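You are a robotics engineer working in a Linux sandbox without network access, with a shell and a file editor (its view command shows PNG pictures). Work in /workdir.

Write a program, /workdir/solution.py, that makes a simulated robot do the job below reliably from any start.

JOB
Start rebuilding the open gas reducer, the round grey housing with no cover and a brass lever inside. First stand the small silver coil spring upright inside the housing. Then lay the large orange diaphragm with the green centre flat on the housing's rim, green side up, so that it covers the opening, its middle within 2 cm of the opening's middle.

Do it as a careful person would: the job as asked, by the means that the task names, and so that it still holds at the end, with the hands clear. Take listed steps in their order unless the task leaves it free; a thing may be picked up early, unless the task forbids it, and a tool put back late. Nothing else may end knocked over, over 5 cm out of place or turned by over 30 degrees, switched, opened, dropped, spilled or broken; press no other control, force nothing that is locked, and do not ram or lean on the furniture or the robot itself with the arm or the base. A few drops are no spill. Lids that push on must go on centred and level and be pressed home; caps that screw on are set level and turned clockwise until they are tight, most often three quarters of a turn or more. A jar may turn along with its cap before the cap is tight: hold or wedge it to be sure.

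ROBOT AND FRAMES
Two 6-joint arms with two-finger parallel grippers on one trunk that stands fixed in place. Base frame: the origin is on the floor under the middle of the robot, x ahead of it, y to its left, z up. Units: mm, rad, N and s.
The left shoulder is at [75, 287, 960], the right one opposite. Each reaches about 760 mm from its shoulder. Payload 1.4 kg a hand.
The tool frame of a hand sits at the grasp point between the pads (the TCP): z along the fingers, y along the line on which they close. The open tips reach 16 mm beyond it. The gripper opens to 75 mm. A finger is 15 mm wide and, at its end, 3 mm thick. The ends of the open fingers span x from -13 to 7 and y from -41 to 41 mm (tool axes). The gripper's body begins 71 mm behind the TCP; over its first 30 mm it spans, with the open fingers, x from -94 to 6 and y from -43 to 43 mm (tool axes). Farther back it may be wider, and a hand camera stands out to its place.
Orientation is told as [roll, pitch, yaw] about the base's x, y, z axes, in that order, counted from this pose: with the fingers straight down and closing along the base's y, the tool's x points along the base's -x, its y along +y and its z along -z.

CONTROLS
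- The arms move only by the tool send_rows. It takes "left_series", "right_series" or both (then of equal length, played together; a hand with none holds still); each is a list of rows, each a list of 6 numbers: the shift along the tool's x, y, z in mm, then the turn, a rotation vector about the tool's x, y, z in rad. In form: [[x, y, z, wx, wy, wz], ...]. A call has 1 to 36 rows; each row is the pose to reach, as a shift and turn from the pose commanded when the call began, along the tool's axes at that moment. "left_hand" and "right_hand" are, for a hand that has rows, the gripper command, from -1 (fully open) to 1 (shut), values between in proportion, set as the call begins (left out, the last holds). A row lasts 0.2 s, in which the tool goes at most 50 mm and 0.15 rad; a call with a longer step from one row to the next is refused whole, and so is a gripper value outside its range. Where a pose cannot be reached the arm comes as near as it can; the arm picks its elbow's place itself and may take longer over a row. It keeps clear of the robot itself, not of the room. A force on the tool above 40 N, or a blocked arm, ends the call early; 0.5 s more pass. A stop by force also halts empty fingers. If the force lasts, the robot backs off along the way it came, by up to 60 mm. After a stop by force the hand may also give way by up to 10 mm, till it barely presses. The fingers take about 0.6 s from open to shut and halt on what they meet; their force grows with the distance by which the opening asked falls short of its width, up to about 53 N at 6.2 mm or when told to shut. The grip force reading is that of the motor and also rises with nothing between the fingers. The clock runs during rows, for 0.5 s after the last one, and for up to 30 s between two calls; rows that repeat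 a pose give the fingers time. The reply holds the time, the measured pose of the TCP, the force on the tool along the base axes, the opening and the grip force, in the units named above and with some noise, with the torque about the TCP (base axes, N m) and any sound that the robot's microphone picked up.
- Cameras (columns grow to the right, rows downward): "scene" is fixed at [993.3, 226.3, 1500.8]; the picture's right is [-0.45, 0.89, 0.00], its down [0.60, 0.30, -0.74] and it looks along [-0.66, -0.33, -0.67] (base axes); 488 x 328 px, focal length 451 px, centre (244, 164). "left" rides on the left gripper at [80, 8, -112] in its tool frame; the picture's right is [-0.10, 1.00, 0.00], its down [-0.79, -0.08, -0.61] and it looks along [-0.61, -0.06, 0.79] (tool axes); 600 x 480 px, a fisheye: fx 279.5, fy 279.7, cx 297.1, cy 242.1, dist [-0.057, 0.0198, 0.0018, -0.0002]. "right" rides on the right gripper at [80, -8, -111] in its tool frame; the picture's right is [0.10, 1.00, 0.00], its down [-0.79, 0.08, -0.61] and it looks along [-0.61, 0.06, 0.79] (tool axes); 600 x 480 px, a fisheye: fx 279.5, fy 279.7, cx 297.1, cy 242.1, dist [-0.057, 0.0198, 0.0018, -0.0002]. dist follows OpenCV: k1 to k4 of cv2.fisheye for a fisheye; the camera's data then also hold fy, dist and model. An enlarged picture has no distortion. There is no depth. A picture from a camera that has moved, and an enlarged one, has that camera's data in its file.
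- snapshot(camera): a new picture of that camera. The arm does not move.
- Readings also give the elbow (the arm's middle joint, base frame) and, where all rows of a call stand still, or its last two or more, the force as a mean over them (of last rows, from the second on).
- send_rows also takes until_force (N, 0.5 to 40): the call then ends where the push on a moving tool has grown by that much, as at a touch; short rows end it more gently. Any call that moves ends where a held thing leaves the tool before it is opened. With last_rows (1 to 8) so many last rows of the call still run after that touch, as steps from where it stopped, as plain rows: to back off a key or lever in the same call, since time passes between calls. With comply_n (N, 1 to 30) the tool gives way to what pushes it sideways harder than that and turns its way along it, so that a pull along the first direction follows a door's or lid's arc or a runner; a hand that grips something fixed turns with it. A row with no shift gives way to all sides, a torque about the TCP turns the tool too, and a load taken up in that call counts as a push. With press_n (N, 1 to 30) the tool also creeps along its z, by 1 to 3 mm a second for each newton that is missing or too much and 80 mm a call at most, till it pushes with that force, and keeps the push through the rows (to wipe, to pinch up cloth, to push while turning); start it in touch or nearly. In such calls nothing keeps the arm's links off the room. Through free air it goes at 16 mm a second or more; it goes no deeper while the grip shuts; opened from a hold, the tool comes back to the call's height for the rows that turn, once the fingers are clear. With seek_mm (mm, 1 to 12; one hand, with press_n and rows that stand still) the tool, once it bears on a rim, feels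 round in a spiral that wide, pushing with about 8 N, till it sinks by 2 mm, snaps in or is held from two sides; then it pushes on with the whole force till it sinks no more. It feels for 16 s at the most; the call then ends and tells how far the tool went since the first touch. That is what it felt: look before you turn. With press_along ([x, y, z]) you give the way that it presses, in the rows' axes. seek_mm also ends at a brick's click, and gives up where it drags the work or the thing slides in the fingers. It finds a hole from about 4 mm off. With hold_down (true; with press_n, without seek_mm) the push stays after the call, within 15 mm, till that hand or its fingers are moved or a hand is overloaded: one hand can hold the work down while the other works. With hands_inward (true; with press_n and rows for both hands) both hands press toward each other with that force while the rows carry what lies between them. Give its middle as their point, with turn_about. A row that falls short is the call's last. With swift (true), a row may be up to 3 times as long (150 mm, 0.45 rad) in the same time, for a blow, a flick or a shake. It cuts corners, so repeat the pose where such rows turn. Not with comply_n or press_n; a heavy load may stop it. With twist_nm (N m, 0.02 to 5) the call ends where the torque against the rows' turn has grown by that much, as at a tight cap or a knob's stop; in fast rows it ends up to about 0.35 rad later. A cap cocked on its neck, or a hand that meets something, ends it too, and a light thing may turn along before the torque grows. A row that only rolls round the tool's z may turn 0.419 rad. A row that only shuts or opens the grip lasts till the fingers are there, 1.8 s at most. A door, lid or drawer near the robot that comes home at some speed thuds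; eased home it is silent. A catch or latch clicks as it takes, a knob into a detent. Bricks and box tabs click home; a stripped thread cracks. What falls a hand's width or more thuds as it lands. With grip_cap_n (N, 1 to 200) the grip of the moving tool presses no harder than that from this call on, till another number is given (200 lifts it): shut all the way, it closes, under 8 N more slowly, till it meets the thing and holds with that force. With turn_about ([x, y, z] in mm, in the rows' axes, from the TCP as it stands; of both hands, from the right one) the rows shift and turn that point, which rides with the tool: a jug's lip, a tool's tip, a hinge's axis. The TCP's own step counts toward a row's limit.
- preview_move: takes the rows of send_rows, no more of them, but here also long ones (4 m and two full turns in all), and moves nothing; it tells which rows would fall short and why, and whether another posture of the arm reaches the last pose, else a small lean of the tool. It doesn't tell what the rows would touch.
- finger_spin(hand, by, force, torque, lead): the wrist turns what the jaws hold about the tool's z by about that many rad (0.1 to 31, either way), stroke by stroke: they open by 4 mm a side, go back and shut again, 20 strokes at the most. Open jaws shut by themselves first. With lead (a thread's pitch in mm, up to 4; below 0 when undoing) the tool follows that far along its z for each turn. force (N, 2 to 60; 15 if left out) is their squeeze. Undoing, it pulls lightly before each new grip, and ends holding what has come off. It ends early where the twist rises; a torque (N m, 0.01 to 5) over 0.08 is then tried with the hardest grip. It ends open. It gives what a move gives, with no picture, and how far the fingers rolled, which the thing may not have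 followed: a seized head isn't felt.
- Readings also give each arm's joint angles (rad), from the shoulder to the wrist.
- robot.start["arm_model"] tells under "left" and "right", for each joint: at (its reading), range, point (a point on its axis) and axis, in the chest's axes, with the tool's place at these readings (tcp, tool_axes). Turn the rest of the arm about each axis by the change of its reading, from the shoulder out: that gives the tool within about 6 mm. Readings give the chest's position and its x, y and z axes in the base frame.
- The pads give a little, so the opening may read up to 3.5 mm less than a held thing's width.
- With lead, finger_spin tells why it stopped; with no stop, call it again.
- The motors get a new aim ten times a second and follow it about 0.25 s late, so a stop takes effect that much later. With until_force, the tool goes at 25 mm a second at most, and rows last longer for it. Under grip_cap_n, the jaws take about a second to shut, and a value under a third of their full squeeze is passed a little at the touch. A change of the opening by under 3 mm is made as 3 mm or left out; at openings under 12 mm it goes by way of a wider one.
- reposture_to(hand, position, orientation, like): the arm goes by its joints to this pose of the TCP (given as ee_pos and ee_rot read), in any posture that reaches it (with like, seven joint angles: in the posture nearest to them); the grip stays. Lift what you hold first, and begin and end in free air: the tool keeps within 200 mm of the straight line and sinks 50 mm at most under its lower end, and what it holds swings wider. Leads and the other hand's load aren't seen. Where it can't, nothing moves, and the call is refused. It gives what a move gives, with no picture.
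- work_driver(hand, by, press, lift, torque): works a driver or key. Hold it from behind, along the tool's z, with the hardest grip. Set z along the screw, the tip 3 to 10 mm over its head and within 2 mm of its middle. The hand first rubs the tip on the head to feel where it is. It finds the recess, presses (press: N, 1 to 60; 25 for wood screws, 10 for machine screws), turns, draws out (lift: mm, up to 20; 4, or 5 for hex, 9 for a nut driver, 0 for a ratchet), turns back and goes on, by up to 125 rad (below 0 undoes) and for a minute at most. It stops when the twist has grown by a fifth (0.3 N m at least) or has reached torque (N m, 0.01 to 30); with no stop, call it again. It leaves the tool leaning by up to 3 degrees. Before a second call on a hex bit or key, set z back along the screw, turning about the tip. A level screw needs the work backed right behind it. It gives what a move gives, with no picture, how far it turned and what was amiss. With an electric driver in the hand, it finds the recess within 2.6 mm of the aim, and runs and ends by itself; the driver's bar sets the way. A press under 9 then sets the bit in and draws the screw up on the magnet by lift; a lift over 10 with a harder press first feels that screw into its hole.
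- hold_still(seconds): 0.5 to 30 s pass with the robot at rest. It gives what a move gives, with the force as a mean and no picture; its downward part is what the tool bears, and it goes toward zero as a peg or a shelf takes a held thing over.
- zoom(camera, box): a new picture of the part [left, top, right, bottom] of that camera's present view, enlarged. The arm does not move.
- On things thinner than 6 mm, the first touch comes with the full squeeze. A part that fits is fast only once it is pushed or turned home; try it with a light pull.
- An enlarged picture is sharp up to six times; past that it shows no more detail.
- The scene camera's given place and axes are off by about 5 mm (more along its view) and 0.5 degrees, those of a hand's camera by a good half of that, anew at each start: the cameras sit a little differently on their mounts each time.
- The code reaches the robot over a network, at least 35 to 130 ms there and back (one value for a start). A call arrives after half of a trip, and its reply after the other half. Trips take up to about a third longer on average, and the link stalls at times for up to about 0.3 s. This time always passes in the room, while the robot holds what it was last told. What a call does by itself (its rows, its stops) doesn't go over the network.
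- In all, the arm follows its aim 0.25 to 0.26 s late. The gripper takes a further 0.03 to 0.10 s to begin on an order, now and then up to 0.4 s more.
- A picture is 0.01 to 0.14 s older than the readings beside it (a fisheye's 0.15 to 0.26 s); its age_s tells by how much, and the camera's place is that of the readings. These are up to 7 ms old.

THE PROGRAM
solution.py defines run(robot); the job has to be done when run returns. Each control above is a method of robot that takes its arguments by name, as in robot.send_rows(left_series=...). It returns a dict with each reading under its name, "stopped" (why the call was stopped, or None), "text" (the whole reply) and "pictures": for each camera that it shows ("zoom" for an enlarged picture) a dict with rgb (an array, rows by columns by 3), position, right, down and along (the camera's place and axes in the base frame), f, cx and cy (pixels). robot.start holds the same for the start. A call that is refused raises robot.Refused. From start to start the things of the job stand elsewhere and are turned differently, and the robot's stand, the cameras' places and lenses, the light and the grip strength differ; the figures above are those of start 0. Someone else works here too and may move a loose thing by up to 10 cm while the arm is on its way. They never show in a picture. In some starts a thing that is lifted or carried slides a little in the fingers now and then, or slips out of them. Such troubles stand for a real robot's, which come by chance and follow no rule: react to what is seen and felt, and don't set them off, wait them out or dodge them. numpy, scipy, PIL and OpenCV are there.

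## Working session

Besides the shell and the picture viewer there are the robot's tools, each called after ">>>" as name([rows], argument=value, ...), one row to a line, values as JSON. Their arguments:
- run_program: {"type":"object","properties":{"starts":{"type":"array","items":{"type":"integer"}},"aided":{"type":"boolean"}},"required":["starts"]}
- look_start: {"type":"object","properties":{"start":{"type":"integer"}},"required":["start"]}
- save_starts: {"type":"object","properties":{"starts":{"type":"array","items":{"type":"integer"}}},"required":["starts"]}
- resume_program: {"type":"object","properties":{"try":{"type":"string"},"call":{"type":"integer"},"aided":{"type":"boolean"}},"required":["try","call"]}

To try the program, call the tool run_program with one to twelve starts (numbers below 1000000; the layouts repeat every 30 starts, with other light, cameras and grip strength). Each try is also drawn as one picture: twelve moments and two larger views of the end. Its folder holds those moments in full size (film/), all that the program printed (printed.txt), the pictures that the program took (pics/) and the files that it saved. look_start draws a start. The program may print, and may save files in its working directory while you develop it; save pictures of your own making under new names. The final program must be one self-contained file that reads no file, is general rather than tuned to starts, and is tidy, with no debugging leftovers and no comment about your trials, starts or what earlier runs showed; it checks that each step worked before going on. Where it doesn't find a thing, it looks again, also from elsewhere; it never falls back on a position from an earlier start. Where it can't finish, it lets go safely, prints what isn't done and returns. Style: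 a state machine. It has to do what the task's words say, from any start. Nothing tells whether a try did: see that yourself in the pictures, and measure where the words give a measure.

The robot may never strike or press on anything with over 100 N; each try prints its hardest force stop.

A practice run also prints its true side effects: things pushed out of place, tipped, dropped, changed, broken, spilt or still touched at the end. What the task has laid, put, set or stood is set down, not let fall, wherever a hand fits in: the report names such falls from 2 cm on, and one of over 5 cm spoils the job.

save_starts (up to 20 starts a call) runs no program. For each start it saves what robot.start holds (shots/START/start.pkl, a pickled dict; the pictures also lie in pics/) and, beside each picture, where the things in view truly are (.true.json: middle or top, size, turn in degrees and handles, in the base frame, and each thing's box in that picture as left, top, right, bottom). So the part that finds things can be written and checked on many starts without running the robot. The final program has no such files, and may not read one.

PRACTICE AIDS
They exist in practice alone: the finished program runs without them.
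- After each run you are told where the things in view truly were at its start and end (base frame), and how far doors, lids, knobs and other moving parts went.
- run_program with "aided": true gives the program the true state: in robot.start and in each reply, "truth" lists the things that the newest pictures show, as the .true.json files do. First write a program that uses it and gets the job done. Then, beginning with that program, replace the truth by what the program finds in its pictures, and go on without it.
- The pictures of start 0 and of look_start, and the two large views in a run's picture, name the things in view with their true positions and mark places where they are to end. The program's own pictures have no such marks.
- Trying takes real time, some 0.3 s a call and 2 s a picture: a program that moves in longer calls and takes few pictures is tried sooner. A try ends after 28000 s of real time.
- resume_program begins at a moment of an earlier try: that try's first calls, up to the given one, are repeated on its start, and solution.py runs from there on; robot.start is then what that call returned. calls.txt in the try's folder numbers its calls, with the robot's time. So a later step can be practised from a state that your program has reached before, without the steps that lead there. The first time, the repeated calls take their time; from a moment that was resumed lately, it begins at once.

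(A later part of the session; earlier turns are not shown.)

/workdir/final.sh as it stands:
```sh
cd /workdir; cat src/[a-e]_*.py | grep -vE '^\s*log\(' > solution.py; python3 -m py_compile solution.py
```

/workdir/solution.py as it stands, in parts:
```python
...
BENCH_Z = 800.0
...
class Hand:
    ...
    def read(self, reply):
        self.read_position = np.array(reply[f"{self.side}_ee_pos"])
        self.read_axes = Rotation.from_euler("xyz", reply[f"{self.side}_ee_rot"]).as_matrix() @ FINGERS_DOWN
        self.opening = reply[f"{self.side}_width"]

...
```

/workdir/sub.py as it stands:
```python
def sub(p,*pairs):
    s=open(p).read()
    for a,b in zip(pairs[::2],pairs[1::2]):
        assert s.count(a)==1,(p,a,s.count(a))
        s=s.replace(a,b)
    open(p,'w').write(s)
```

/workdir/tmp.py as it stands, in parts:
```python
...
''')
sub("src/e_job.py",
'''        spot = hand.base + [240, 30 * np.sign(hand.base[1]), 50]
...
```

```bash
cd /workdir && sed -n 470,915p solution.py
```

```text
class Hand:
    """One arm with its gripper and camera.

    `position` and `axes` are the readings as corrected by what the camera has seen of things that
    stand level at a known height. `aim` and `aim_axes` are the uncorrected pose last commanded.
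    """

    def __init__(self, robot, side):
        self.robot, self.side, self.base = robot, side, ARM_BASES[side]
        self.skew, self.lift = np.eye(3), np.zeros(3)
        self.read(robot.start)
        self.aim, self.aim_axes = self.read_position, self.read_axes
        self.lens = robot.start["pictures"][side]
        view = View(self.lens)
        self.mount = (view.position - self.read_position) @ self.read_axes
        self.mount_axes = view.axes @ self.read_axes
        self.mount_known = False
        self.range_share = 1.0      # Of the arm's stretch and the wrist's bend; less once a move has fallen short.

    def read(self, reply):
        self.read_position = np.array(reply[f"{self.side}_ee_pos"])
        self.read_axes = Rotation.from_euler("xyz", reply[f"{self.side}_ee_rot"]).as_matrix() @ FINGERS_DOWN
        self.opening = reply[f"{self.side}_width"]

    @property
    def position(self):
        return self.read_position + self.lift

    @property
    def axes(self):
        return self.read_axes @ self.skew

    @property
    def aimed_axes(self):
        return self.aim_axes @ self.skew

    @property
    def lag(self):
        return self.read_position - self.aim

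    def facing(self, point, lean, swing=0.0):
        """Tool axes with the fingers leaning away from the arm's base by `lean`, turned aside by `swing`."""
        out = point - self.base
        return turn(UP * (np.arctan2(out[1], out[0]) + swing)) @ turn([0, -lean, 0]) @ FINGERS_DOWN

    def reaches(self, position, axes):
        axes = axes @ self.skew.T
        roll_joint = position - self.lift - axes @ [43.2, 0, 166.6]
        out = unit((roll_joint - self.base) * LEVEL)
        across = np.cross(UP, out)
        pitch = np.arctan2(axes[2, 2], axes[:, 2] @ out)
        wrist = roll_joint - self.base - 20 * out - 74 * (np.cos(pitch) * out + np.sin(pitch) * UP)
        stretch = np.linalg.norm(wrist)
        forearm_pitch = np.arcsin(wrist[2] / stretch) - np.arccos(min(stretch / ARM_LENGTH, 1))
        used = max(stretch / MAX_STRETCH, (forearm_pitch - pitch) / MAX_WRIST_BEND)
        return stretch > 200 and used < self.range_share and axes[:, 1] @ across > -0.3

    def reachable(self, position, axes):
        """This pose, leaning out as much farther as it takes to reach it."""
        choices = between(axes, self.facing(position, 0.7), np.linspace(0, 1, 13))
        return position, next((choice for choice in choices if self.reaches(position, choice)), choices[-1])

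    def send(self, poses, opening=None, rest=1, **options):
        """Command a list of uncorrected (position, axes), then rest for some rows."""
        poses = poses + poses[-1:] * rest
        if opening is not None:
            options[f"{self.side}_hand"] = float(np.clip(1 - 2 * opening / FULL_OPENING, -1, 1))
        for first in range(0, len(poses), 36):
            part = poses[first:first + 36]
            rows = [np.r_[(position - self.aim) @ self.aim_axes, twist(self.aim_axes, axes)].tolist()
                    for position, axes in part]
            try:
                reply = self.robot.send_rows(**{f"{self.side}_series": rows}, **options)
            except self.robot.Refused as refusal:
                raise Interrupted(f"a move was refused: {refusal}") from refusal
            self.read(reply)
            self.aim, self.aim_axes = part[-1]
            fell_short = "out of reach" in reply["text"]
            if fell_short:
                self.range_share -= 0.015
            if fell_short or reply["stopped"]:
                self.aim, self.aim_axes = self.read_position, self.read_axes
                raise Interrupted(reply["stopped"] or "the arm fell short")

    def follow(self, poses, step=25.0, **options):
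        """Move through corrected (position, axes) poses, in even rows."""
        position, axes = self.aim, self.aim_axes
        rows = []
        for goal, goal_axes in poses:
            shift = goal - self.lift - position
            goal_axes = goal_axes @ self.skew.T
            count = int(max(np.linalg.norm(shift), 300 * np.linalg.norm(twist(axes, goal_axes))) / step) + 1
            shares = np.arange(1, count + 1) / count
            rows += zip(position + np.outer(shares, shift), between(axes, goal_axes, shares))
            position, axes = rows[-1]
        self.send(rows, **options)

    def go(self, position, axes=None, **options):
        self.follow([(position, self.aimed_axes if axes is None else axes)], **options)

    def travel(self, path, axes, **options):
        """Move along waypoints in free air, turning evenly to these axes, but keeping within reach."""
        turning = between(self.aimed_axes, axes, np.linspace(0, 1, len(path)))
        self.follow(map(self.reachable, path, turning), rest=2, **options)

    def cross(self, position, axes, height, **options):
        """Go up to a height, and from there straight to a pose."""
        top = self.position + max(height - self.position[2], 0) * UP
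        self.travel(np.linspace(top, position, 6), axes, step=35.0, **options)

    def nudge(self, shift, **options):
        """Shift the commanded pose."""
        self.go(self.aim + self.lift + shift, step=10.0, **options)

    def rise(self, by, step=5.0):
        """Go straight up; and on, where the arm sags much."""
        self.travel([self.position + by * UP], self.aimed_axes, step=step)
        if self.lag[2] < -8:
            self.nudge(-self.lag[2] * UP, rest=2)

    def settle(self, position, axes=None, tolerance=1.0):
        """Go to a pose, and take up what the soft joints leave over."""
        self.go(position - self.lag, axes, step=10.0)
        for _ in range(5):
            error = position - self.position
            if np.abs(error[:2]).max() < tolerance and abs(error[2]) < 5:
                break
            self.nudge(0.9 * error)

    def lower(self, position, touch, up=UP):
        """Sink straight to a place in short steps. With `touch`, go on until the hand bears on something."""
        stalled = 0
        for _ in range(40):
            error = position - self.position
            left = -error @ up
            if not touch and left < 0.8:
                return
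            drop = np.clip(0.7 * left, 3.0 if touch else 1.0, 10.0)
            before = self.position
            self.nudge(np.clip(0.7 * (error + left * up), -3, 3) * (not stalled) - drop * up)
            stalled = stalled + 1 if (before - self.position) @ up < 0.3 * drop else 0
            if stalled >= 2 and self.lag @ up > (9 if left < 5 else 18):
                return
            if left < -15:
                break
        raise Interrupted("nothing to touch where it was expected")

    def ease(self):
        """Take the pressure off what the hand bears on."""
        self.nudge(UP * max(self.lag[2] - 4, 0))

    def grip(self, opening, force=FULL_GRIP):
        self.send([(self.aim, self.aim_axes)], opening, rest=5, grip_cap_n=force)

    def view_of(self, picture):
        view = View(picture)
        view.position, view.axes = self.position + self.axes @ self.mount, self.mount_axes @ self.axes.T
        fingers = finger_lines(FINGER_EDGES + FINGER_BACKS, self.opening, 2).reshape(2, -1, 3)
        view.blinds = list(self.position + fingers @ self.axes.T)
        return view

    def snapshot(self):
        return self.robot.snapshot(camera=self.side)["pictures"][self.side]

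    def close_up(self, point, radius):
        return self.view_of(enlarge(self.robot, self.side, self.view_of(self.lens), point, radius))

    def calibrate(self):
        """Find where the camera sits on its mount, from the outline of the open fingers."""
        view = self.close_up(self.position, 58)
        edges = finger_lines(FINGER_EDGES, self.opening, 12)

        def score(field, shifts):
            points = self.position + (edges - shifts[:, None, None]) @ self.axes.T
            return edge_support(field, view.project(points)).mean((1, 2))

        field = edge_field([np.log(view.rgb.mean(2) + 12)], 0.01)
        shift, quality = evolve(score, field, np.zeros(3), (4, 3, 4), np.geomspace(9, 0.6, 10), 400)
        if quality > 0.33:
            self.mount, self.mount_known = self.mount + shift, True

    def align(self, found, height, level=True):
        """Correct the readings by a thing whose middle is at this height, and that may stand level; gives it anew."""
        righting = swing_onto(found.axis, UP) if level else np.eye(3)
        middle = self.position + righting @ (found.middle - self.position)
        self.skew = self.read_axes.T @ righting @ self.axes
        self.lift = self.lift + UP * (height - middle[2])
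        return replace(found, middle=middle * LEVEL + UP * height, axis=righting @ found.axis)


def enlarge(robot, camera, view, point, radius):
    """An enlarged picture that shows `radius` mm all round a point."""
    half = int(np.clip(radius * view.scale(point), 25, view.size.min() // 2))
    u, v = np.clip(view.project(point), half, view.size - half).astype(int).tolist()
    return robot.zoom(camera=camera, box=[u - half, v - half, u + half, v + half])["pictures"]["zoom"]


@dataclass(frozen=True)
class Part:
    """A thing to be moved, and how it is held."""
    name: str
    foot: float          # From its middle down to what it stands on.
    top: float           # From its middle up to its top.
    radius: float
    seat: float          # The height of what it is to stand on in the end.
    tip_height: float    # From its middle up to the fingertips that hold it.
    opening: float       # Of the fingers, before the grasp.
    play: float          # By how much they open to let go.
    widths: tuple        # Of the fingers, while they hold it.
    force: float

    def outline(self):
        return np.concatenate([ring(self.radius, -self.foot, 24), ring(SPRING_HALF, self.top, 8)])


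SPRING = Part("spring", SPRING_HALF, SPRING_HALF, SPRING_HALF, RIM_Z - SEAT_DEPTH, -4.5, 32.0, 12.0, (11.0, 21.0), 20.0)
DIAPHRAGM = Part("diaphragm", DISC_THICKNESS, STUD_TOP, DISC_RADIUS, RIM_Z + RIM_CREST, PLATE_HEIGHT, 28.0, 7.5,
                 (1.5, 14.0), FULL_GRIP)
LEANS = np.radians(np.arange(10, 47, 3))
INWARD_LEANS = np.radians(np.arange(-29, 10, 6))
SWINGS = np.radians(np.arange(-90, 91, 15))
STEEP_LEAN = np.radians(33)


@dataclass
class Move:
    """How a part is taken, and where it goes: to a spot on the bench or, without one, to the housing."""
    cost: float
    hand: Hand
    lean: float
    swing: float
    spot: np.ndarray = None
    spot_axes: np.ndarray = None


def block_distance(radial, height, radii, heights):
    """The distance to a ring of rectangular section; negative inside."""
    gaps = np.stack([np.maximum(radii[0] - radial, radial - radii[1]),
                     np.maximum(heights[0] - height, height - heights[1])])
    return np.linalg.norm(np.maximum(gaps, 0), axis=0) + np.minimum(gaps.max(0), 0)


def tipped_over(part, found):
    return part is SPRING and found.tilt > np.radians(22)


def approach_line(part, found):
    """The direction from which the fingers come to a part."""
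    return found.axis if part is DIAPHRAGM else UP


def grasp_pose(hand, part, found, lean, swing):
    """The TCP's place and axes for a grasp. The more the fingers lean, the nearer their corner they nip."""
    up = approach_line(part, found)
    axes = swing_onto(UP, up) @ hand.facing(found.middle, lean, swing)
    nip = axes @ [9 * lean - 1.8, 0, 15]
    height = part.tip_height - 2 * tipped_over(part, found) - (TIP_CORNERS @ axes.T @ up).min()
    return found.middle - nip + up * (nip @ up + height), axes


def least_lean(hand, part, middle):
    """The least lean with which a hand can hold an upright part at a place and raise it from there."""
    for lean in LEANS:
        position, axes = grasp_pose(hand, part, Found(middle, UP), lean, 0.0)
        if hand.reaches(position + 30 * UP, axes):
            return lean
    return np.inf


def parking_spot(hand, scene):
    """A place near the arm's base, only so far aside as it takes to leave the scene camera a view of the bench."""
    lines = unit(grid(np.arange(350, 621, 30), np.arange(-360, 331, 30), BENCH_Z) - scene.position)
    for heading in np.sign(hand.base[1]) * np.array([0.12, 0.4, 0.7, 0.95]):
        spot = hand.base + turn(heading * UP) @ [250, 0, 50]
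        column = np.linspace(spot, spot + 320 * UP, 9) - scene.position
        if np.linalg.norm(np.cross(column[:, None], lines), axis=-1).min() > 115:
            break
    return spot


def seating_cost(lean):
    """A steep lean brings the camera low, where it sees little of the housing."""
    return lean + 4 * max(lean - STEEP_LEAN, 0)


class Room:
    """What is known of the work place, and the plans that follow from it."""

    def __init__(self):
        self.rim = None
        self.seen = {SPRING: None, DIAPHRAGM: None}
        self.free_strip = None

    def note_free_strip(self):
        """The bench is known to be there, and bare, over the stretch in which the things first lay."""
        middles = np.array([found.middle[:2] for found in (self.seen[SPRING], self.seen[DIAPHRAGM], self.rim)])
        self.free_strip = ((middles - [[0, 60], [25, 130], [45, 130]]).min(0),
                           (middles + [[10, 60], [DISC_RADIUS, 130], [DISC_RADIUS, 130]]).max(0))

    def off_centre(self, points):
        """How far points lie from the housing's axis."""
        if self.rim is None:
            return np.full(points.shape[:-1], np.inf)
        return np.linalg.norm((points - self.rim.middle) * LEVEL, axis=-1)

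    def rest_height(self, part, points):
        """The height of a part's middle where it rests level at these points."""
        return part.foot + np.where(self.off_centre(points) < RIM_RADIUS, part.seat, BENCH_Z)

    def leaning_tilt(self, points):
        """The tilt of the diaphragm where it has to lean against the housing, with its middle at these points."""
        return np.interp(self.off_centre(points), (RIM_RADIUS, 100, 141), np.radians((51, 32, 23)), 0, 0)

    def diaphragm_axes(self, place):
        if not 60 < self.off_centre(place) < 175:
            return [UP]
        tilt = max(self.leaning_tilt(place), np.radians(20))
        return [UP, np.cos(tilt) * UP + np.sin(tilt) * unit((place - self.rim.middle) * LEVEL)]

    def places(self, part, points, view):
        """Where a part's middle would be at these points, for those that are in sight."""
        heights = self.rest_height(part, points)
        if part is DIAPHRAGM:
            heights = heights + DISC_RADIUS * np.sin(self.leaning_tilt(points))
        places = points * LEVEL + heights[:, None] * UP
        if part is SPRING:
            to_eye = view.position - places
            at_rim = places + to_eye * ((RIM_Z - heights) / to_eye[:, 2])[:, None]
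            places = places[(self.off_centre(at_rim) < RIM_RADIUS) == (self.off_centre(places) < RIM_RADIUS)]
        return places[view.shows(places, 2)]

    def clearance(self, points, part):
        """The least distance from the points to the housing, its fittings and the part other than this one."""
        local = (points - self.rim.middle) @ np.c_[self.rim.lever, np.cross(UP, self.rim.lever), UP]
        radial = np.linalg.norm(local[..., :2], axis=-1)
        gaps = [block_distance(radial, local[..., 2], (BORE_RADIUS, RIM_RADIUS), (-60, RIM_CREST))]
        for a, b, radius in HOUSING_RODS:
            rod = np.subtract(b, a)
            share = np.clip((local - a) @ rod / (rod @ rod), 0, 1)
            gaps.append(np.linalg.norm(local - a - share[..., None] * rod, axis=-1) - radius)
        for other, found in self.seen.items():
            if other is not part and found is not None:
                height = (points - found.middle) @ found.axis
                radial = np.linalg.norm(points - found.middle - height[..., None] * found.axis, axis=-1)
                gaps.append(block_distance(radial, height, (-99, other.radius), (-other.foot, PLATE_HEIGHT)))
                gaps.append(block_distance(radial, height, (-99, SPRING_HALF), (-other.foot, other.top)))
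        return np.min(gaps, axis=0).min(-1)

    def crowding(self, part, position, axes):
        """A cost for an open hand that comes near things, hangs over the back of the bench, or can't see its tips."""
        points = position + hand_outline(part.opening) @ axes.T
        overhang = points[:, 0].max() - max(self.free_strip[1][0], position[0] + 30)
        return (0.1 * max(12 - self.clearance(points, part), 0) + 0.01 * max(overhang, 0)
                + 0.04 * max(13 - self.clearance(position + SIGHT_LINE @ axes.T, part), 0)
                + max(BENCH_Z - points[:, 2].min(), 0))

    def spots(self, part, near):
        """Free places on the bench for a part, the nearest first."""
        low, high = self.free_strip
        spots = grid(np.arange(low[0] + 10, max(high[0] - part.radius - 5, low[0] + 11), 15),
                     np.arange(low[1], high[1], 15), BENCH_Z + part.foot)
        room = self.clearance(spots[:, None] + part.outline(), part)
        spots = spots[(room > (25 if part is DIAPHRAGM else 50)) & (self.off_centre(spots) > 100)]
        return spots[np.argsort(np.linalg.norm(spots - near, axis=1))]

    def grasps(self, hand, part, leans, swings):
        """For each lean, the best grasp within reach."""
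        found = self.seen[part]
        for lean in leans:
            moves = []
            for swing in swings:
                position, axes = grasp_pose(hand, part, found, lean, swing)
                if hand.reaches(position + 30 * UP, axes) and hand.reaches(position, axes):
                    moves.append(Move(0.2 * abs(swing) + self.crowding(part, position, axes), hand, lean, swing))
            if moves:
                yield min(moves, key=lambda move: move.cost)

    def bringing_moves(self, hand, hands, part):
        """Ways to bring an upright part to the housing: straight, or to a spot from which a hand takes it on."""
        start = self.seen[part].middle
        at_housing = {one: least_lean(one, part, self.rim.middle + part.foot * UP) for one in hands}
        relays = []
        for spot in self.spots(part, start)[::2]:
            leans = {one: least_lean(one, part, spot) for one in hands}
            onward = min(seating_cost(max(leans[one], at_housing[one])) for one in hands)
            relays.append((onward + 0.0007 * np.linalg.norm(spot - start), leans[hand], spot))
        for move in self.grasps(hand, part, LEANS, SWINGS):
            if move.lean >= at_housing[hand]:
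                yield replace(move, cost=move.cost + seating_cost(move.lean))
            options = [(cost, spot) for cost, lean, spot in relays if lean <= move.lean and np.isfinite(cost)]
            if options:
                cost, spot = min(options, key=lambda option: option[0])
                yield replace(move, cost=move.cost + cost + 0.3 + 0.3 * move.lean, spot=spot,
                              spot_axes=hand.facing(spot, move.lean))

    def righting_moves(self, hand):
        """Ways to take a lying spring across its coils and to stand it up, or else to lay it where that works."""
        found = self.seen[SPRING]
        out = found.middle - hand.base
        swing = (np.arctan2(found.axis[1], found.axis[0]) - np.arctan2(out[1], out[0]) + np.pi / 2) % np.pi - np.pi / 2
        swings = [swing] + [swing - np.pi * np.sign(swing)] * int(abs(swing) > 1.2)
        for move in self.grasps(hand, SPRING, np.r_[INWARD_LEANS, LEANS], swings):
            _, axes = grasp_pose(hand, SPRING, found, move.lean, move.swing)
            leans = (INWARD_LEANS[0], *LEANS)
            tilts = [np.arccos(min(abs(hand.facing(found.middle, lean)[2] @ (found.axis @ axes)), 1)) for lean in leans]
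            if min(tilts) < np.radians(24):
                pose = self.bench_pose(hand, SPRING, found.middle, [leans[np.argmin(tilts)]], SWINGS[::2])
                cost = min(tilts)
            else:
                pose = self.bench_pose(hand, SPRING, found.middle, [move.lean, LEANS[-1]], [0.0])
                cost = 1.2 + 0.3 * abs(move.lean - LEANS[0])
            if pose is not None:
                yield replace(move, cost=move.cost + cost, spot=pose[0], spot_axes=pose[1])

    def bench_pose(self, hand, part, near, leans, swings):
        """The nearest free spot that a hand reaches, uncrowded, with all these leans; and its axes for the first."""
        for spot in self.spots(part, near):
            for swing in sorted(swings, key=abs):
                poses = [grasp_pose(hand, part, Found(spot, UP), lean, swing) for lean in leans]
                if all(hand.reaches(position + 40 * UP, axes) and self.crowding(part, position, axes) < 0.1
                       for position, axes in poses):
                    return spot, poses[0][1]
        return None

    def best_move(self, hands, part, busy_hand):
        moves = []
        for hand in hands:
            lying = tipped_over(part, self.seen[part])
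            moves += self.righting_moves(hand) if lying else self.bringing_moves(hand, hands, part)
        return min(moves, key=lambda move: move.cost - 0.1 * (move.hand is busy_hand), default=None)

    def spring_seat(self, hand, held, lean):
        """The place on the housing's floor, from its middle, that leaves the spring and the fingers most room."""
        out = unit((self.rim.middle - hand.base) * LEVEL)
        options = []
        for offset in np.concatenate([ring(radius, SPRING.foot - SEAT_DEPTH, 24) for radius in (23, 28)]):
            spot = self.rim.middle + offset
            for swing in (-0.3, 0.0, 0.3):
                axes = hand.facing(spot, lean, swing)
                position = spot - axes @ held.middle
                points = np.concatenate([position + hand_outline(28) @ axes.T, spot + SPRING.outline()])
                cost = (-min(self.clearance(points, SPRING), 13) + 3 * abs(swing) + 0.2 * max(-5 - offset @ out, 0)
                        + 0.02 * abs(offset @ out) + 8 * (not hand.reaches(position + 45 * UP, axes)))
                options.append((cost, offset, swing))
```

```bash
cd /workdir && sed -n 915,1340p solution.py
```

```text
                options.append((cost, offset, swing))
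        return min(options, key=lambda option: option[0])[1:]

    def skim(self, start, goal, shape, part):
        """Waypoints from start to goal, as low as lets `shape` (points about the TCP) pass with a margin."""
        count = int(np.linalg.norm((goal - start) * LEVEL) / 12) + 6
        path = np.linspace(start * LEVEL, goal * LEVEL, count)
        heights = np.arange(min(start[2], goal[2]), RIM_Z + 130, 4.0)
        free = np.array([self.clearance(point + heights[:, None, None] * UP + shape, part) >= 17 for point in path])
        free &= heights + shape[:, 2].min() >= BENCH_Z + 12
        lowest = heights[-np.maximum(np.cumprod(free[:, ::-1], axis=1).sum(1), 1)]
        lowest[-1] = max(lowest[-1], goal[2])
        apart = np.linalg.norm(path[:, None] - path, axis=-1)
        path[:, 2] = (lowest - 0.75 * np.maximum(apart - 12, 0)).max(1)
        return path


class Job:
    """The state machine. Each state is a method that gives the next one, or None to end."""

    def __init__(self, robot):
        self.robot = robot
        self.hands = [Hand(robot, side) for side in ARM_BASES]
        self.hand = self.hands[0]
        self.room = Room()
        self.to_do = [SPRING, DIAPHRAGM]
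        self.last_place = np.array([450.0, -80.0, BENCH_Z])
        self.move = None
        self.held = None            # The part in the tool's frame, while it is held.
        self.goal = None            # Where its middle is to be set down.
        self.seated = False         # Whether it was last let go in the housing or on it.
        self.putting_back = False
        self.moves_left, self.troubles_left, self.corrections_left = 24, 12, 0

    def run(self):
        state = self.survey
        while state is not None:
            try:
                state = state()
            except Interrupted as trouble:
                print(f"Trouble in {state.__name__}: {trouble}")
                self.troubles_left -= 1
                state = self.recover if self.troubles_left > 0 else None
        self.finish()

    # States

    def survey(self):
        """With the hands out of the way, find the things with the scene camera."""
        for hand in self.hands:
            self.park(hand)
            if not hand.mount_known:
                hand.calibrate()
        scene = View(self.robot.snapshot(camera="scene")["pictures"]["scene"])
        self.room.seen[self.part] = None
        self.scan(scene, lambda point, radius: View(enlarge(self.robot, "scene", scene, point, radius)), 1500, 115)
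        return self.plan if self.all_found() else self.scout

    def scout(self):
        """Look for what is still missing with the hands' cameras, from several places."""
        targets = [self.last_place] + [np.array([480.0, y, BENCH_Z]) for y in (-280, -100, 80, 260)]
        for target in targets + ([self.room.rim.middle] if self.room.rim else []):
            self.use(min(self.hands, key=lambda hand: np.linalg.norm(target - hand.base)))
            out = (target - self.hand.base) * LEVEL
            lookout = self.hand.base + unit(out) * np.clip(np.linalg.norm(out) - 60, 280, 440) - 10 * UP
            self.hand.cross(lookout, self.hand.facing(lookout, 0.1), RIM_Z + 55, opening=FULL_OPENING)
            self.scan(self.hand.view_of(self.hand.snapshot()), self.hand.close_up, 380, 70)
            if self.all_found():
                return self.plan
        print("Not all of the things are to be seen.")
        return None

    def plan(self):
        """Tick off a part that is in its place, and choose the next move."""
        if self.room.free_strip is None:
            self.room.note_free_strip()
        if self.seated and self.in_place():
            self.to_do.pop(0)
            self.seated = False
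            if not self.to_do:
                return None
        self.last_place = self.found.middle
        self.moves_left -= 1
        self.move = self.room.best_move(self.hands, self.part, self.hand) if self.moves_left > 0 else None
        if self.move is None:
            print(f"No way is left to move the {self.part.name}.")
            return None
        self.use(self.move.hand)
        return self.approach

    def approach(self):
        """Hover by the part and find it, and what stands near it, with the hand's camera."""
        hand, expected = self.hand, self.found
        position, axes = self.grasp_pose()
        height = self.hover_height()
        hover = position * LEVEL - 25 * unit((position - hand.base) * LEVEL) + (height + 20) * UP
        hand.cross(hover, axes, height + 10, opening=self.part.opening)
        self.sight_neighbours()
        if not self.sight(150):
            return self.survey
        if self.part is SPRING and self.seated and self.in_place():
            return self.plan
        move = self.room.best_move(self.hands, self.part, hand)
        if move is None or move.hand is not hand or np.linalg.norm(self.found.middle - expected.middle) > 35:
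            return self.plan
        self.move = move
        position, axes = self.grasp_pose()
        hand.cross(position * LEVEL + height * UP, axes, height)
        return self.close_in

    def close_in(self):
        """Come down over the part, looking again at each stage."""
        for gap in (38, 20):
            expected = self.found
            position, axes = self.grasp_pose()
            self.hand.settle(position + gap * approach_line(self.part, expected), axes, 3.0)
            if not self.sight(20) or not self.unchanged(expected, 14):
                return self.plan
        return self.grasp

    def grasp(self):
        """Bring the fingers round the part, check that they are, shut them and lift."""
        hand, part, expected = self.hand, self.part, self.found
        position, _ = self.grasp_pose()
        hand.lower(position, part is DIAPHRAGM, approach_line(part, expected))
        if self.sight(10, correct=False) and not self.unchanged(expected, 7):
            return self.plan
        self.hold(self.found)
        self.held.middle[1] = 0
        self.seated = False
        hand.grip(0, part.force)
        hand.rise(18)
        self.check_grip()
        if part is DIAPHRAGM:
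            self.sight_held_diaphragm(hand.view_of(hand.snapshot()))
        return self.carry

    def carry(self):
        """Bring the part above its spot on the bench or above the housing, as low as is safe."""
        hand, part, move = self.hand, self.part, self.move
        if move.spot is None:
            self.goal, axes = self.seat_pose(*self.choose_seat())
            above = self.goal * LEVEL + (RIM_Z + 20 + part.foot) * UP
        else:
            self.goal, axes = move.spot, self.levelled(move.spot_axes)
            above = self.goal + 15 * UP
        body = np.concatenate([hand_outline(hand.opening), self.held.place(part.outline())])
        shape = np.concatenate(body @ between(hand.axes, axes, (0, 0.5, 1)).transpose(0, 2, 1))
        path = self.room.skim(hand.position, above - axes @ self.held.middle, shape, part)
        hand.travel(path + max(-hand.lag[2], 4) * UP, axes, step=18.0)
        self.corrections_left = 3
        return self.line_up if move.spot is None else self.set_down

    def line_up(self):
        """Bring the part right above its seat, by what the camera shows of the housing."""
        self.sight_seat(27)
        seat = self.choose_seat()
        for _ in range(4):
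            self.goal, axes = self.seat_pose(*seat)
            above = self.goal * LEVEL + (RIM_Z + RIM_CREST + 8 + self.part.foot) * UP
            self.hand.settle(above - axes @ self.held.middle, axes, 1.5)
            self.sight_seat(6)
            self.goal = self.rim_middle + seat[0]
            if self.lined_up(3.0, 2.5):
                break
        return self.set_down

    def set_down(self):
        """Lower the part until it bears. The diaphragm is raised again if it has come down off centre or aslant."""
        hand = self.hand
        self.check_grip()
        target = self.goal - hand.axes @ self.held.middle
        hand.lower(target, touch=True)
        hand.ease()
        if self.part is DIAPHRAGM and self.move.spot is None and self.corrections_left:
            self.corrections_left -= 1
            self.sight_seat(6)
            self.goal = self.rim_middle + (RIM_CREST + DISC_THICKNESS) * UP
            if not self.lined_up(4.0, 4.0):
                hand.rise(12)
                return self.line_up
        return self.let_go

    def let_go(self):
        """Open, draw back, and look at how the part stands."""
        self.check_grip()
        self.room.seen[self.part] = Found(self.goal, UP)
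        self.seated = self.move.spot is None
        self.release()
        if self.seated and self.part is DIAPHRAGM:
            return self.survey
        return self.plan if self.sight(20, correct=not self.seated) or self.sight(150) else self.survey

    def recover(self):
        """After a trouble: put what is still held on a free spot, let go, and start afresh."""
        hand = self.hand
        if self.held is not None:
            self.last_place = self.in_hand().middle
            if self.holds() and not self.putting_back:
                self.putting_back = True
                pose = self.room.bench_pose(hand, self.part, self.found.middle, [self.move.lean], [0.0])
                if pose is not None:
                    self.move = replace(self.move, spot=pose[0], spot_axes=pose[1])
                    hand.rise(15)
                    return self.carry
            self.put_down()
        return self.survey

    def finish(self):
        """Let go safely, clear the hands, and tell what is not done."""
        with suppress(Interrupted):
            if self.held is not None:
                self.put_down()
        for hand in self.hands:
            with suppress(Interrupted):
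                self.park(hand)
        for part in self.to_do:
            print(f"Not done: the {part.name} is not in its place.")
        if not self.to_do:
            print("Done: the spring stands in the housing and the diaphragm lies on its rim.")

    # What is known

    @property
    def part(self):
        return self.to_do[0]

    @property
    def found(self):
        return self.room.seen[self.part]

    @property
    def rim_middle(self):
        return self.room.rim.middle

    def all_found(self):
        return self.room.rim is not None and all(self.room.seen[part] for part in self.to_do)

    def in_place(self):
        off, tilt = self.room.off_centre(self.found.middle), np.degrees(self.found.tilt)
        return off < 45 and tilt < 12 if self.part is SPRING else off < 10 and tilt < 3.3

    def unchanged(self, expected, tolerance):
        """Whether the part is seen where and as it was expected."""
        turned = np.arccos(min(abs(self.found.axis @ expected.axis), 1))
        return np.linalg.norm((self.found.middle - expected.middle) * LEVEL) < tolerance and turned < 0.35

    def lined_up(self, tolerance, degrees):
        part = self.in_hand()
        level = self.part is SPRING or part.tilt < np.radians(degrees)
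        return level and np.linalg.norm((part.middle - self.goal) * LEVEL) < tolerance

    def grasp_pose(self):
        return grasp_pose(self.hand, self.part, self.found, self.move.lean, self.move.swing)

    def hover_height(self):
        return max(RIM_Z, self.found.place(self.part.outline())[:, 2].max()) + 45

    def choose_seat(self):
        """Where the part is to go, from the middle of the rim, and the hand's swing for it."""
        if self.part is SPRING:
            return self.room.spring_seat(self.hand, self.held, self.move.lean)
        return (RIM_CREST + DISC_THICKNESS) * UP, 0.0

    def seat_pose(self, offset, swing):
        goal = self.rim_middle + offset
        return goal, self.levelled(self.hand.facing(goal, self.move.lean, swing))

    def levelled(self, axes):
        """Tool axes near the given ones with which a held diaphragm is level."""
        return swing_onto(axes @ self.held.axis, UP) @ axes if self.part is DIAPHRAGM else axes

    def hold(self, found):
        hand = self.hand
        self.held = Found((found.middle - hand.position) @ hand.axes, found.axis @ hand.axes)

    def in_hand(self):
        hand = self.hand
        return Found(hand.position + hand.axes @ self.held.middle, hand.axes @ self.held.axis)

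    def holds(self):
        return self.part.widths[0] < self.hand.opening < self.part.widths[1]

    def check_grip(self):
        if not self.holds():
            raise Interrupted(f"the {self.part.name} is not in the fingers")

    # Looking

    def scan(self, view, close_up, sight_range, tile):
        """Look over the bench in one view, enlarging where needed, for the housing and the parts to be moved."""
        room = self.room
        bench = grid(np.arange(280, 700, 3), np.arange(-480, 481, 3), BENCH_Z)
        bench = bench[np.linalg.norm(bench - view.position, axis=1) < sight_range]
        diaphragm = find_diaphragm(view, room.places(DIAPHRAGM, bench[::5], view), (5, 15, 0.08), room.diaphragm_axes)
        tilt_slack = 0.03 if view.dist is None else 0.08
        for guess in self.housing_guesses(view, bench, tilt_slack, diaphragm):
            near = close_up(guess.middle, 150)
            closer = diaphragm and refind_diaphragm(near, diaphragm, 0, (4, 8, 0.05)) or diaphragm
            rim = find_housing(near, around(guess.middle, 15, 3), (3, 5, tilt_slack / 2), closer)
            if rim is not None:
                self.note_rim(replace(near.slide(rim, RIM_Z), axis=UP))
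                diaphragm = closer
                break
        if diaphragm is not None:
            room.seen[DIAPHRAGM] = self.grounded(DIAPHRAGM, diaphragm, view)
        if self.part is SPRING and self.found is None:
            places = room.places(SPRING, bench, view)
            spring, near = search_spring(close_up, places, self.last_place, tile, (3, 4, 0.03))
            room.seen[SPRING] = spring and self.grounded(SPRING, spring, near)

    def housing_guesses(self, view, bench, tilt_slack, diaphragm):
        """The housing as it was last seen; then as a search of the whole view finds it."""
        if self.room.rim is not None and view.shows(self.rim_middle, 10):
            yield self.room.rim
        places = bench * LEVEL + RIM_Z * UP
        rim = find_housing(view, places[view.shows(places, 10)], (4, 10, tilt_slack), diaphragm)
        if rim is not None:
            yield rim

    def grounded(self, part, found, view):
        """A part seen from afar, at the height that it must have unless it leans."""
        if part is DIAPHRAGM and found.tilt > np.radians(10):
            return found
        return view.slide(found, self.room.rest_height(part, found.middle))

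    def note_rim(self, rim):
        if rim.lever is None and self.room.rim is not None:
            rim.lever = self.room.rim.lever
        if rim.lever is not None:
            self.room.rim = rim

    def sight(self, reach, correct=True):
        """Look for the part with the hand's camera, near where it is expected. Tells whether it was seen."""
        hand, room, part, expected = self.hand, self.room, self.part, self.found
        wide = reach > 40
        places = around(expected.middle, reach, 2 if part is SPRING else 5)
        places = room.places(part, places, hand.view_of(hand.lens)) if wide else places
        slack = (6, 15, 0.1) if wide else (3, 6, 0.06)
        if part is DIAPHRAGM:
            view = hand.view_of(hand.snapshot())
            found = find_diaphragm(view, places, slack, room.diaphragm_axes if wide else lambda place: [expected.axis])
        elif wide:
            found, view = search_spring(hand.close_up, places, expected.middle, 55, slack)
        else:
            view = hand.close_up(expected.middle, 20 + reach / 2)
            found = find_spring(view, places, slack, 0.65)
        if found is None:
            return False
        height = room.rest_height(part, found.middle)
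        on_bench = room.off_centre(found.middle) > RIM_RADIUS + part.radius - 10
        if part is SPRING and found.quality < 0.85:
            found = view.slide(found, height)
        elif correct and (part is SPRING or on_bench) and found.tilt < np.radians(15 if part is SPRING else 11):
            found = hand.align(found, height)
        elif correct and part is SPRING and found.tilt > np.radians(75):
            found = hand.align(found, height, level=False)
        room.seen[part] = found
        return True

    def sight_neighbours(self):
        """Find anew what stands so near the part that the hand might touch it."""
        hand, room = self.hand, self.room
        diaphragm, view = room.seen[DIAPHRAGM], hand.view_of(hand.snapshot())
        if np.linalg.norm(diaphragm.middle - self.found.middle) < 150:
            diaphragm = refind_diaphragm(view, diaphragm, 40, (6, 15, 0.1)) or diaphragm
            if self.part is SPRING:
                room.seen[DIAPHRAGM].middle = self.grounded(DIAPHRAGM, diaphragm, view).middle
        if room.off_centre(self.found.middle) < RIM_RADIUS + self.part.radius + 45:
            rim = refind_housing(view, room.rim, 27, diaphragm)
            if rim is not None and rim.quality > 0.33:
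                self.note_rim(hand.align(rim, RIM_Z))

    def sight_held_diaphragm(self, view):
        """See how the diaphragm hangs in the fingers. Squashed, it bulges, so its size tells nothing of its range."""
        expected = self.in_hand()
        start = view.slide(expected, expected.middle[2] + 4)
        found = refind_diaphragm(view, start, 0, (4, 4, 0.12), self.hand.axes[:, 1])
        if found is None:
            raise Interrupted("the diaphragm is not seen in the fingers")
        distance = np.linalg.norm(expected.middle - view.position)
        self.hold(replace(found, middle=view.position + distance * unit(found.middle - view.position)))
        return found

    def sight_seat(self, reach):
        """Look at the housing past the held part, and correct the hand by it."""
        self.check_grip()
        hand, room = self.hand, self.room
        view = hand.view_of(hand.snapshot())
        diaphragm = self.sight_held_diaphragm(view) if self.part is DIAPHRAGM else room.seen[DIAPHRAGM]
        rim = refind_housing(view, room.rim, reach, diaphragm) or refind_housing(view, room.rim, 45, diaphragm)
        if rim is None:
            raise Interrupted("the housing is not where it was")
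        self.note_rim(hand.align(rim, RIM_Z))

    # Moving

    def park(self, hand):
        spot = parking_spot(hand, View(self.robot.start["pictures"]["scene"]))
        if np.linalg.norm(hand.position - spot) > 40:
            if hand.position[2] < RIM_Z + 45:
                hand.rise(RIM_Z + 55 - hand.position[2], step=15.0)
            hand.cross(spot, hand.facing(spot, 0.1), RIM_Z + 55, opening=FULL_OPENING)

    def use(self, hand):
        if hand is not self.hand:
            self.park(self.hand)
            self.hand = hand

    def release(self):
        hand = self.hand
        self.held, self.putting_back = None, False
        hand.grip(min(max(hand.opening, 4) + self.part.play, FULL_OPENING))
        hand.rise(48, step=8.0)

    def put_down(self):
        """Lower what is held onto whatever is under it, and let go."""
        hand = self.hand
        if self.holds():
            with suppress(Interrupted):
                hand.lower(hand.position + (BENCH_Z + self.part.foot - self.in_hand().middle[2]) * UP, touch=True)
        self.release()


def run(robot):
    Job(robot).run()
```

```bash
cd /workdir && python3 - <<'E'
from sub import sub
sub('src/e_job.py', "self.last_place = np.array([450.0, -80.0, BENCH_Z])\n", "self.last_place = np.array([450.0, -80.0, BENCH_Z])     # Where the search for a part begins.\n")
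E
sh final.sh; awk 'length>120{print FILENAME": "FNR": "length}' solution.py; grep -nE "log\(|open\(|truth|print\(" solution.py | grep -v "np.log"
python3 - <<'E'
import ast,re
src=open('/workdir/solution.py').read()
t=ast.parse(src)
names=set()
for n in ast.walk(t):
    if isinstance(n,(ast.FunctionDef,ast.ClassDef)): names.add(n.name)
    if isinstance(n,ast.Name) and isinstance(n.ctx,ast.Store): names.add(n.id)
    if isinstance(n,ast.Attribute) and isinstance(n.ctx,ast.Store): names.add(n.attr)
    if isinstance(n,ast.arg): names.add(n.arg)
    if isinstance(n,ast.alias): names.add((n.asname or n.name))
print([n for n in names if len(re.findall(r'\b'+re.escape(n)+r'\b',src))<2])
# unused args/locals per function
for f in ast.walk(t):
    if isinstance(f,ast.FunctionDef):
        loads={n.id for n in ast.walk(f) if isinstance(n,ast.Name) and isinstance(n.ctx,ast.Load)}
        st={n.id for n in ast.walk(f) if isinstance(n,ast.Name) and isinstance(n.ctx,ast.Store)}|{a.arg for a in f.args.args}
        u=st-loads-{'_','self'}
        if u: print(f.name,u)
E
md5sum solution.py; cp solution.py final_031.py
```

```text
955:                print(f"Trouble in {state.__name__}: {trouble}")
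984:        print("Not all of the things are to be seen.")
1000:            print(f"No way is left to move the {self.part.name}.")
1132:            print(f"Not done: the {part.name} is not in its place.")
1134:            print("Done: the spring stands in the housing and the diaphragm lies on its rim.")
[]
eda6eddb52ebad4fccb8a711c3a17302  solution.py
```

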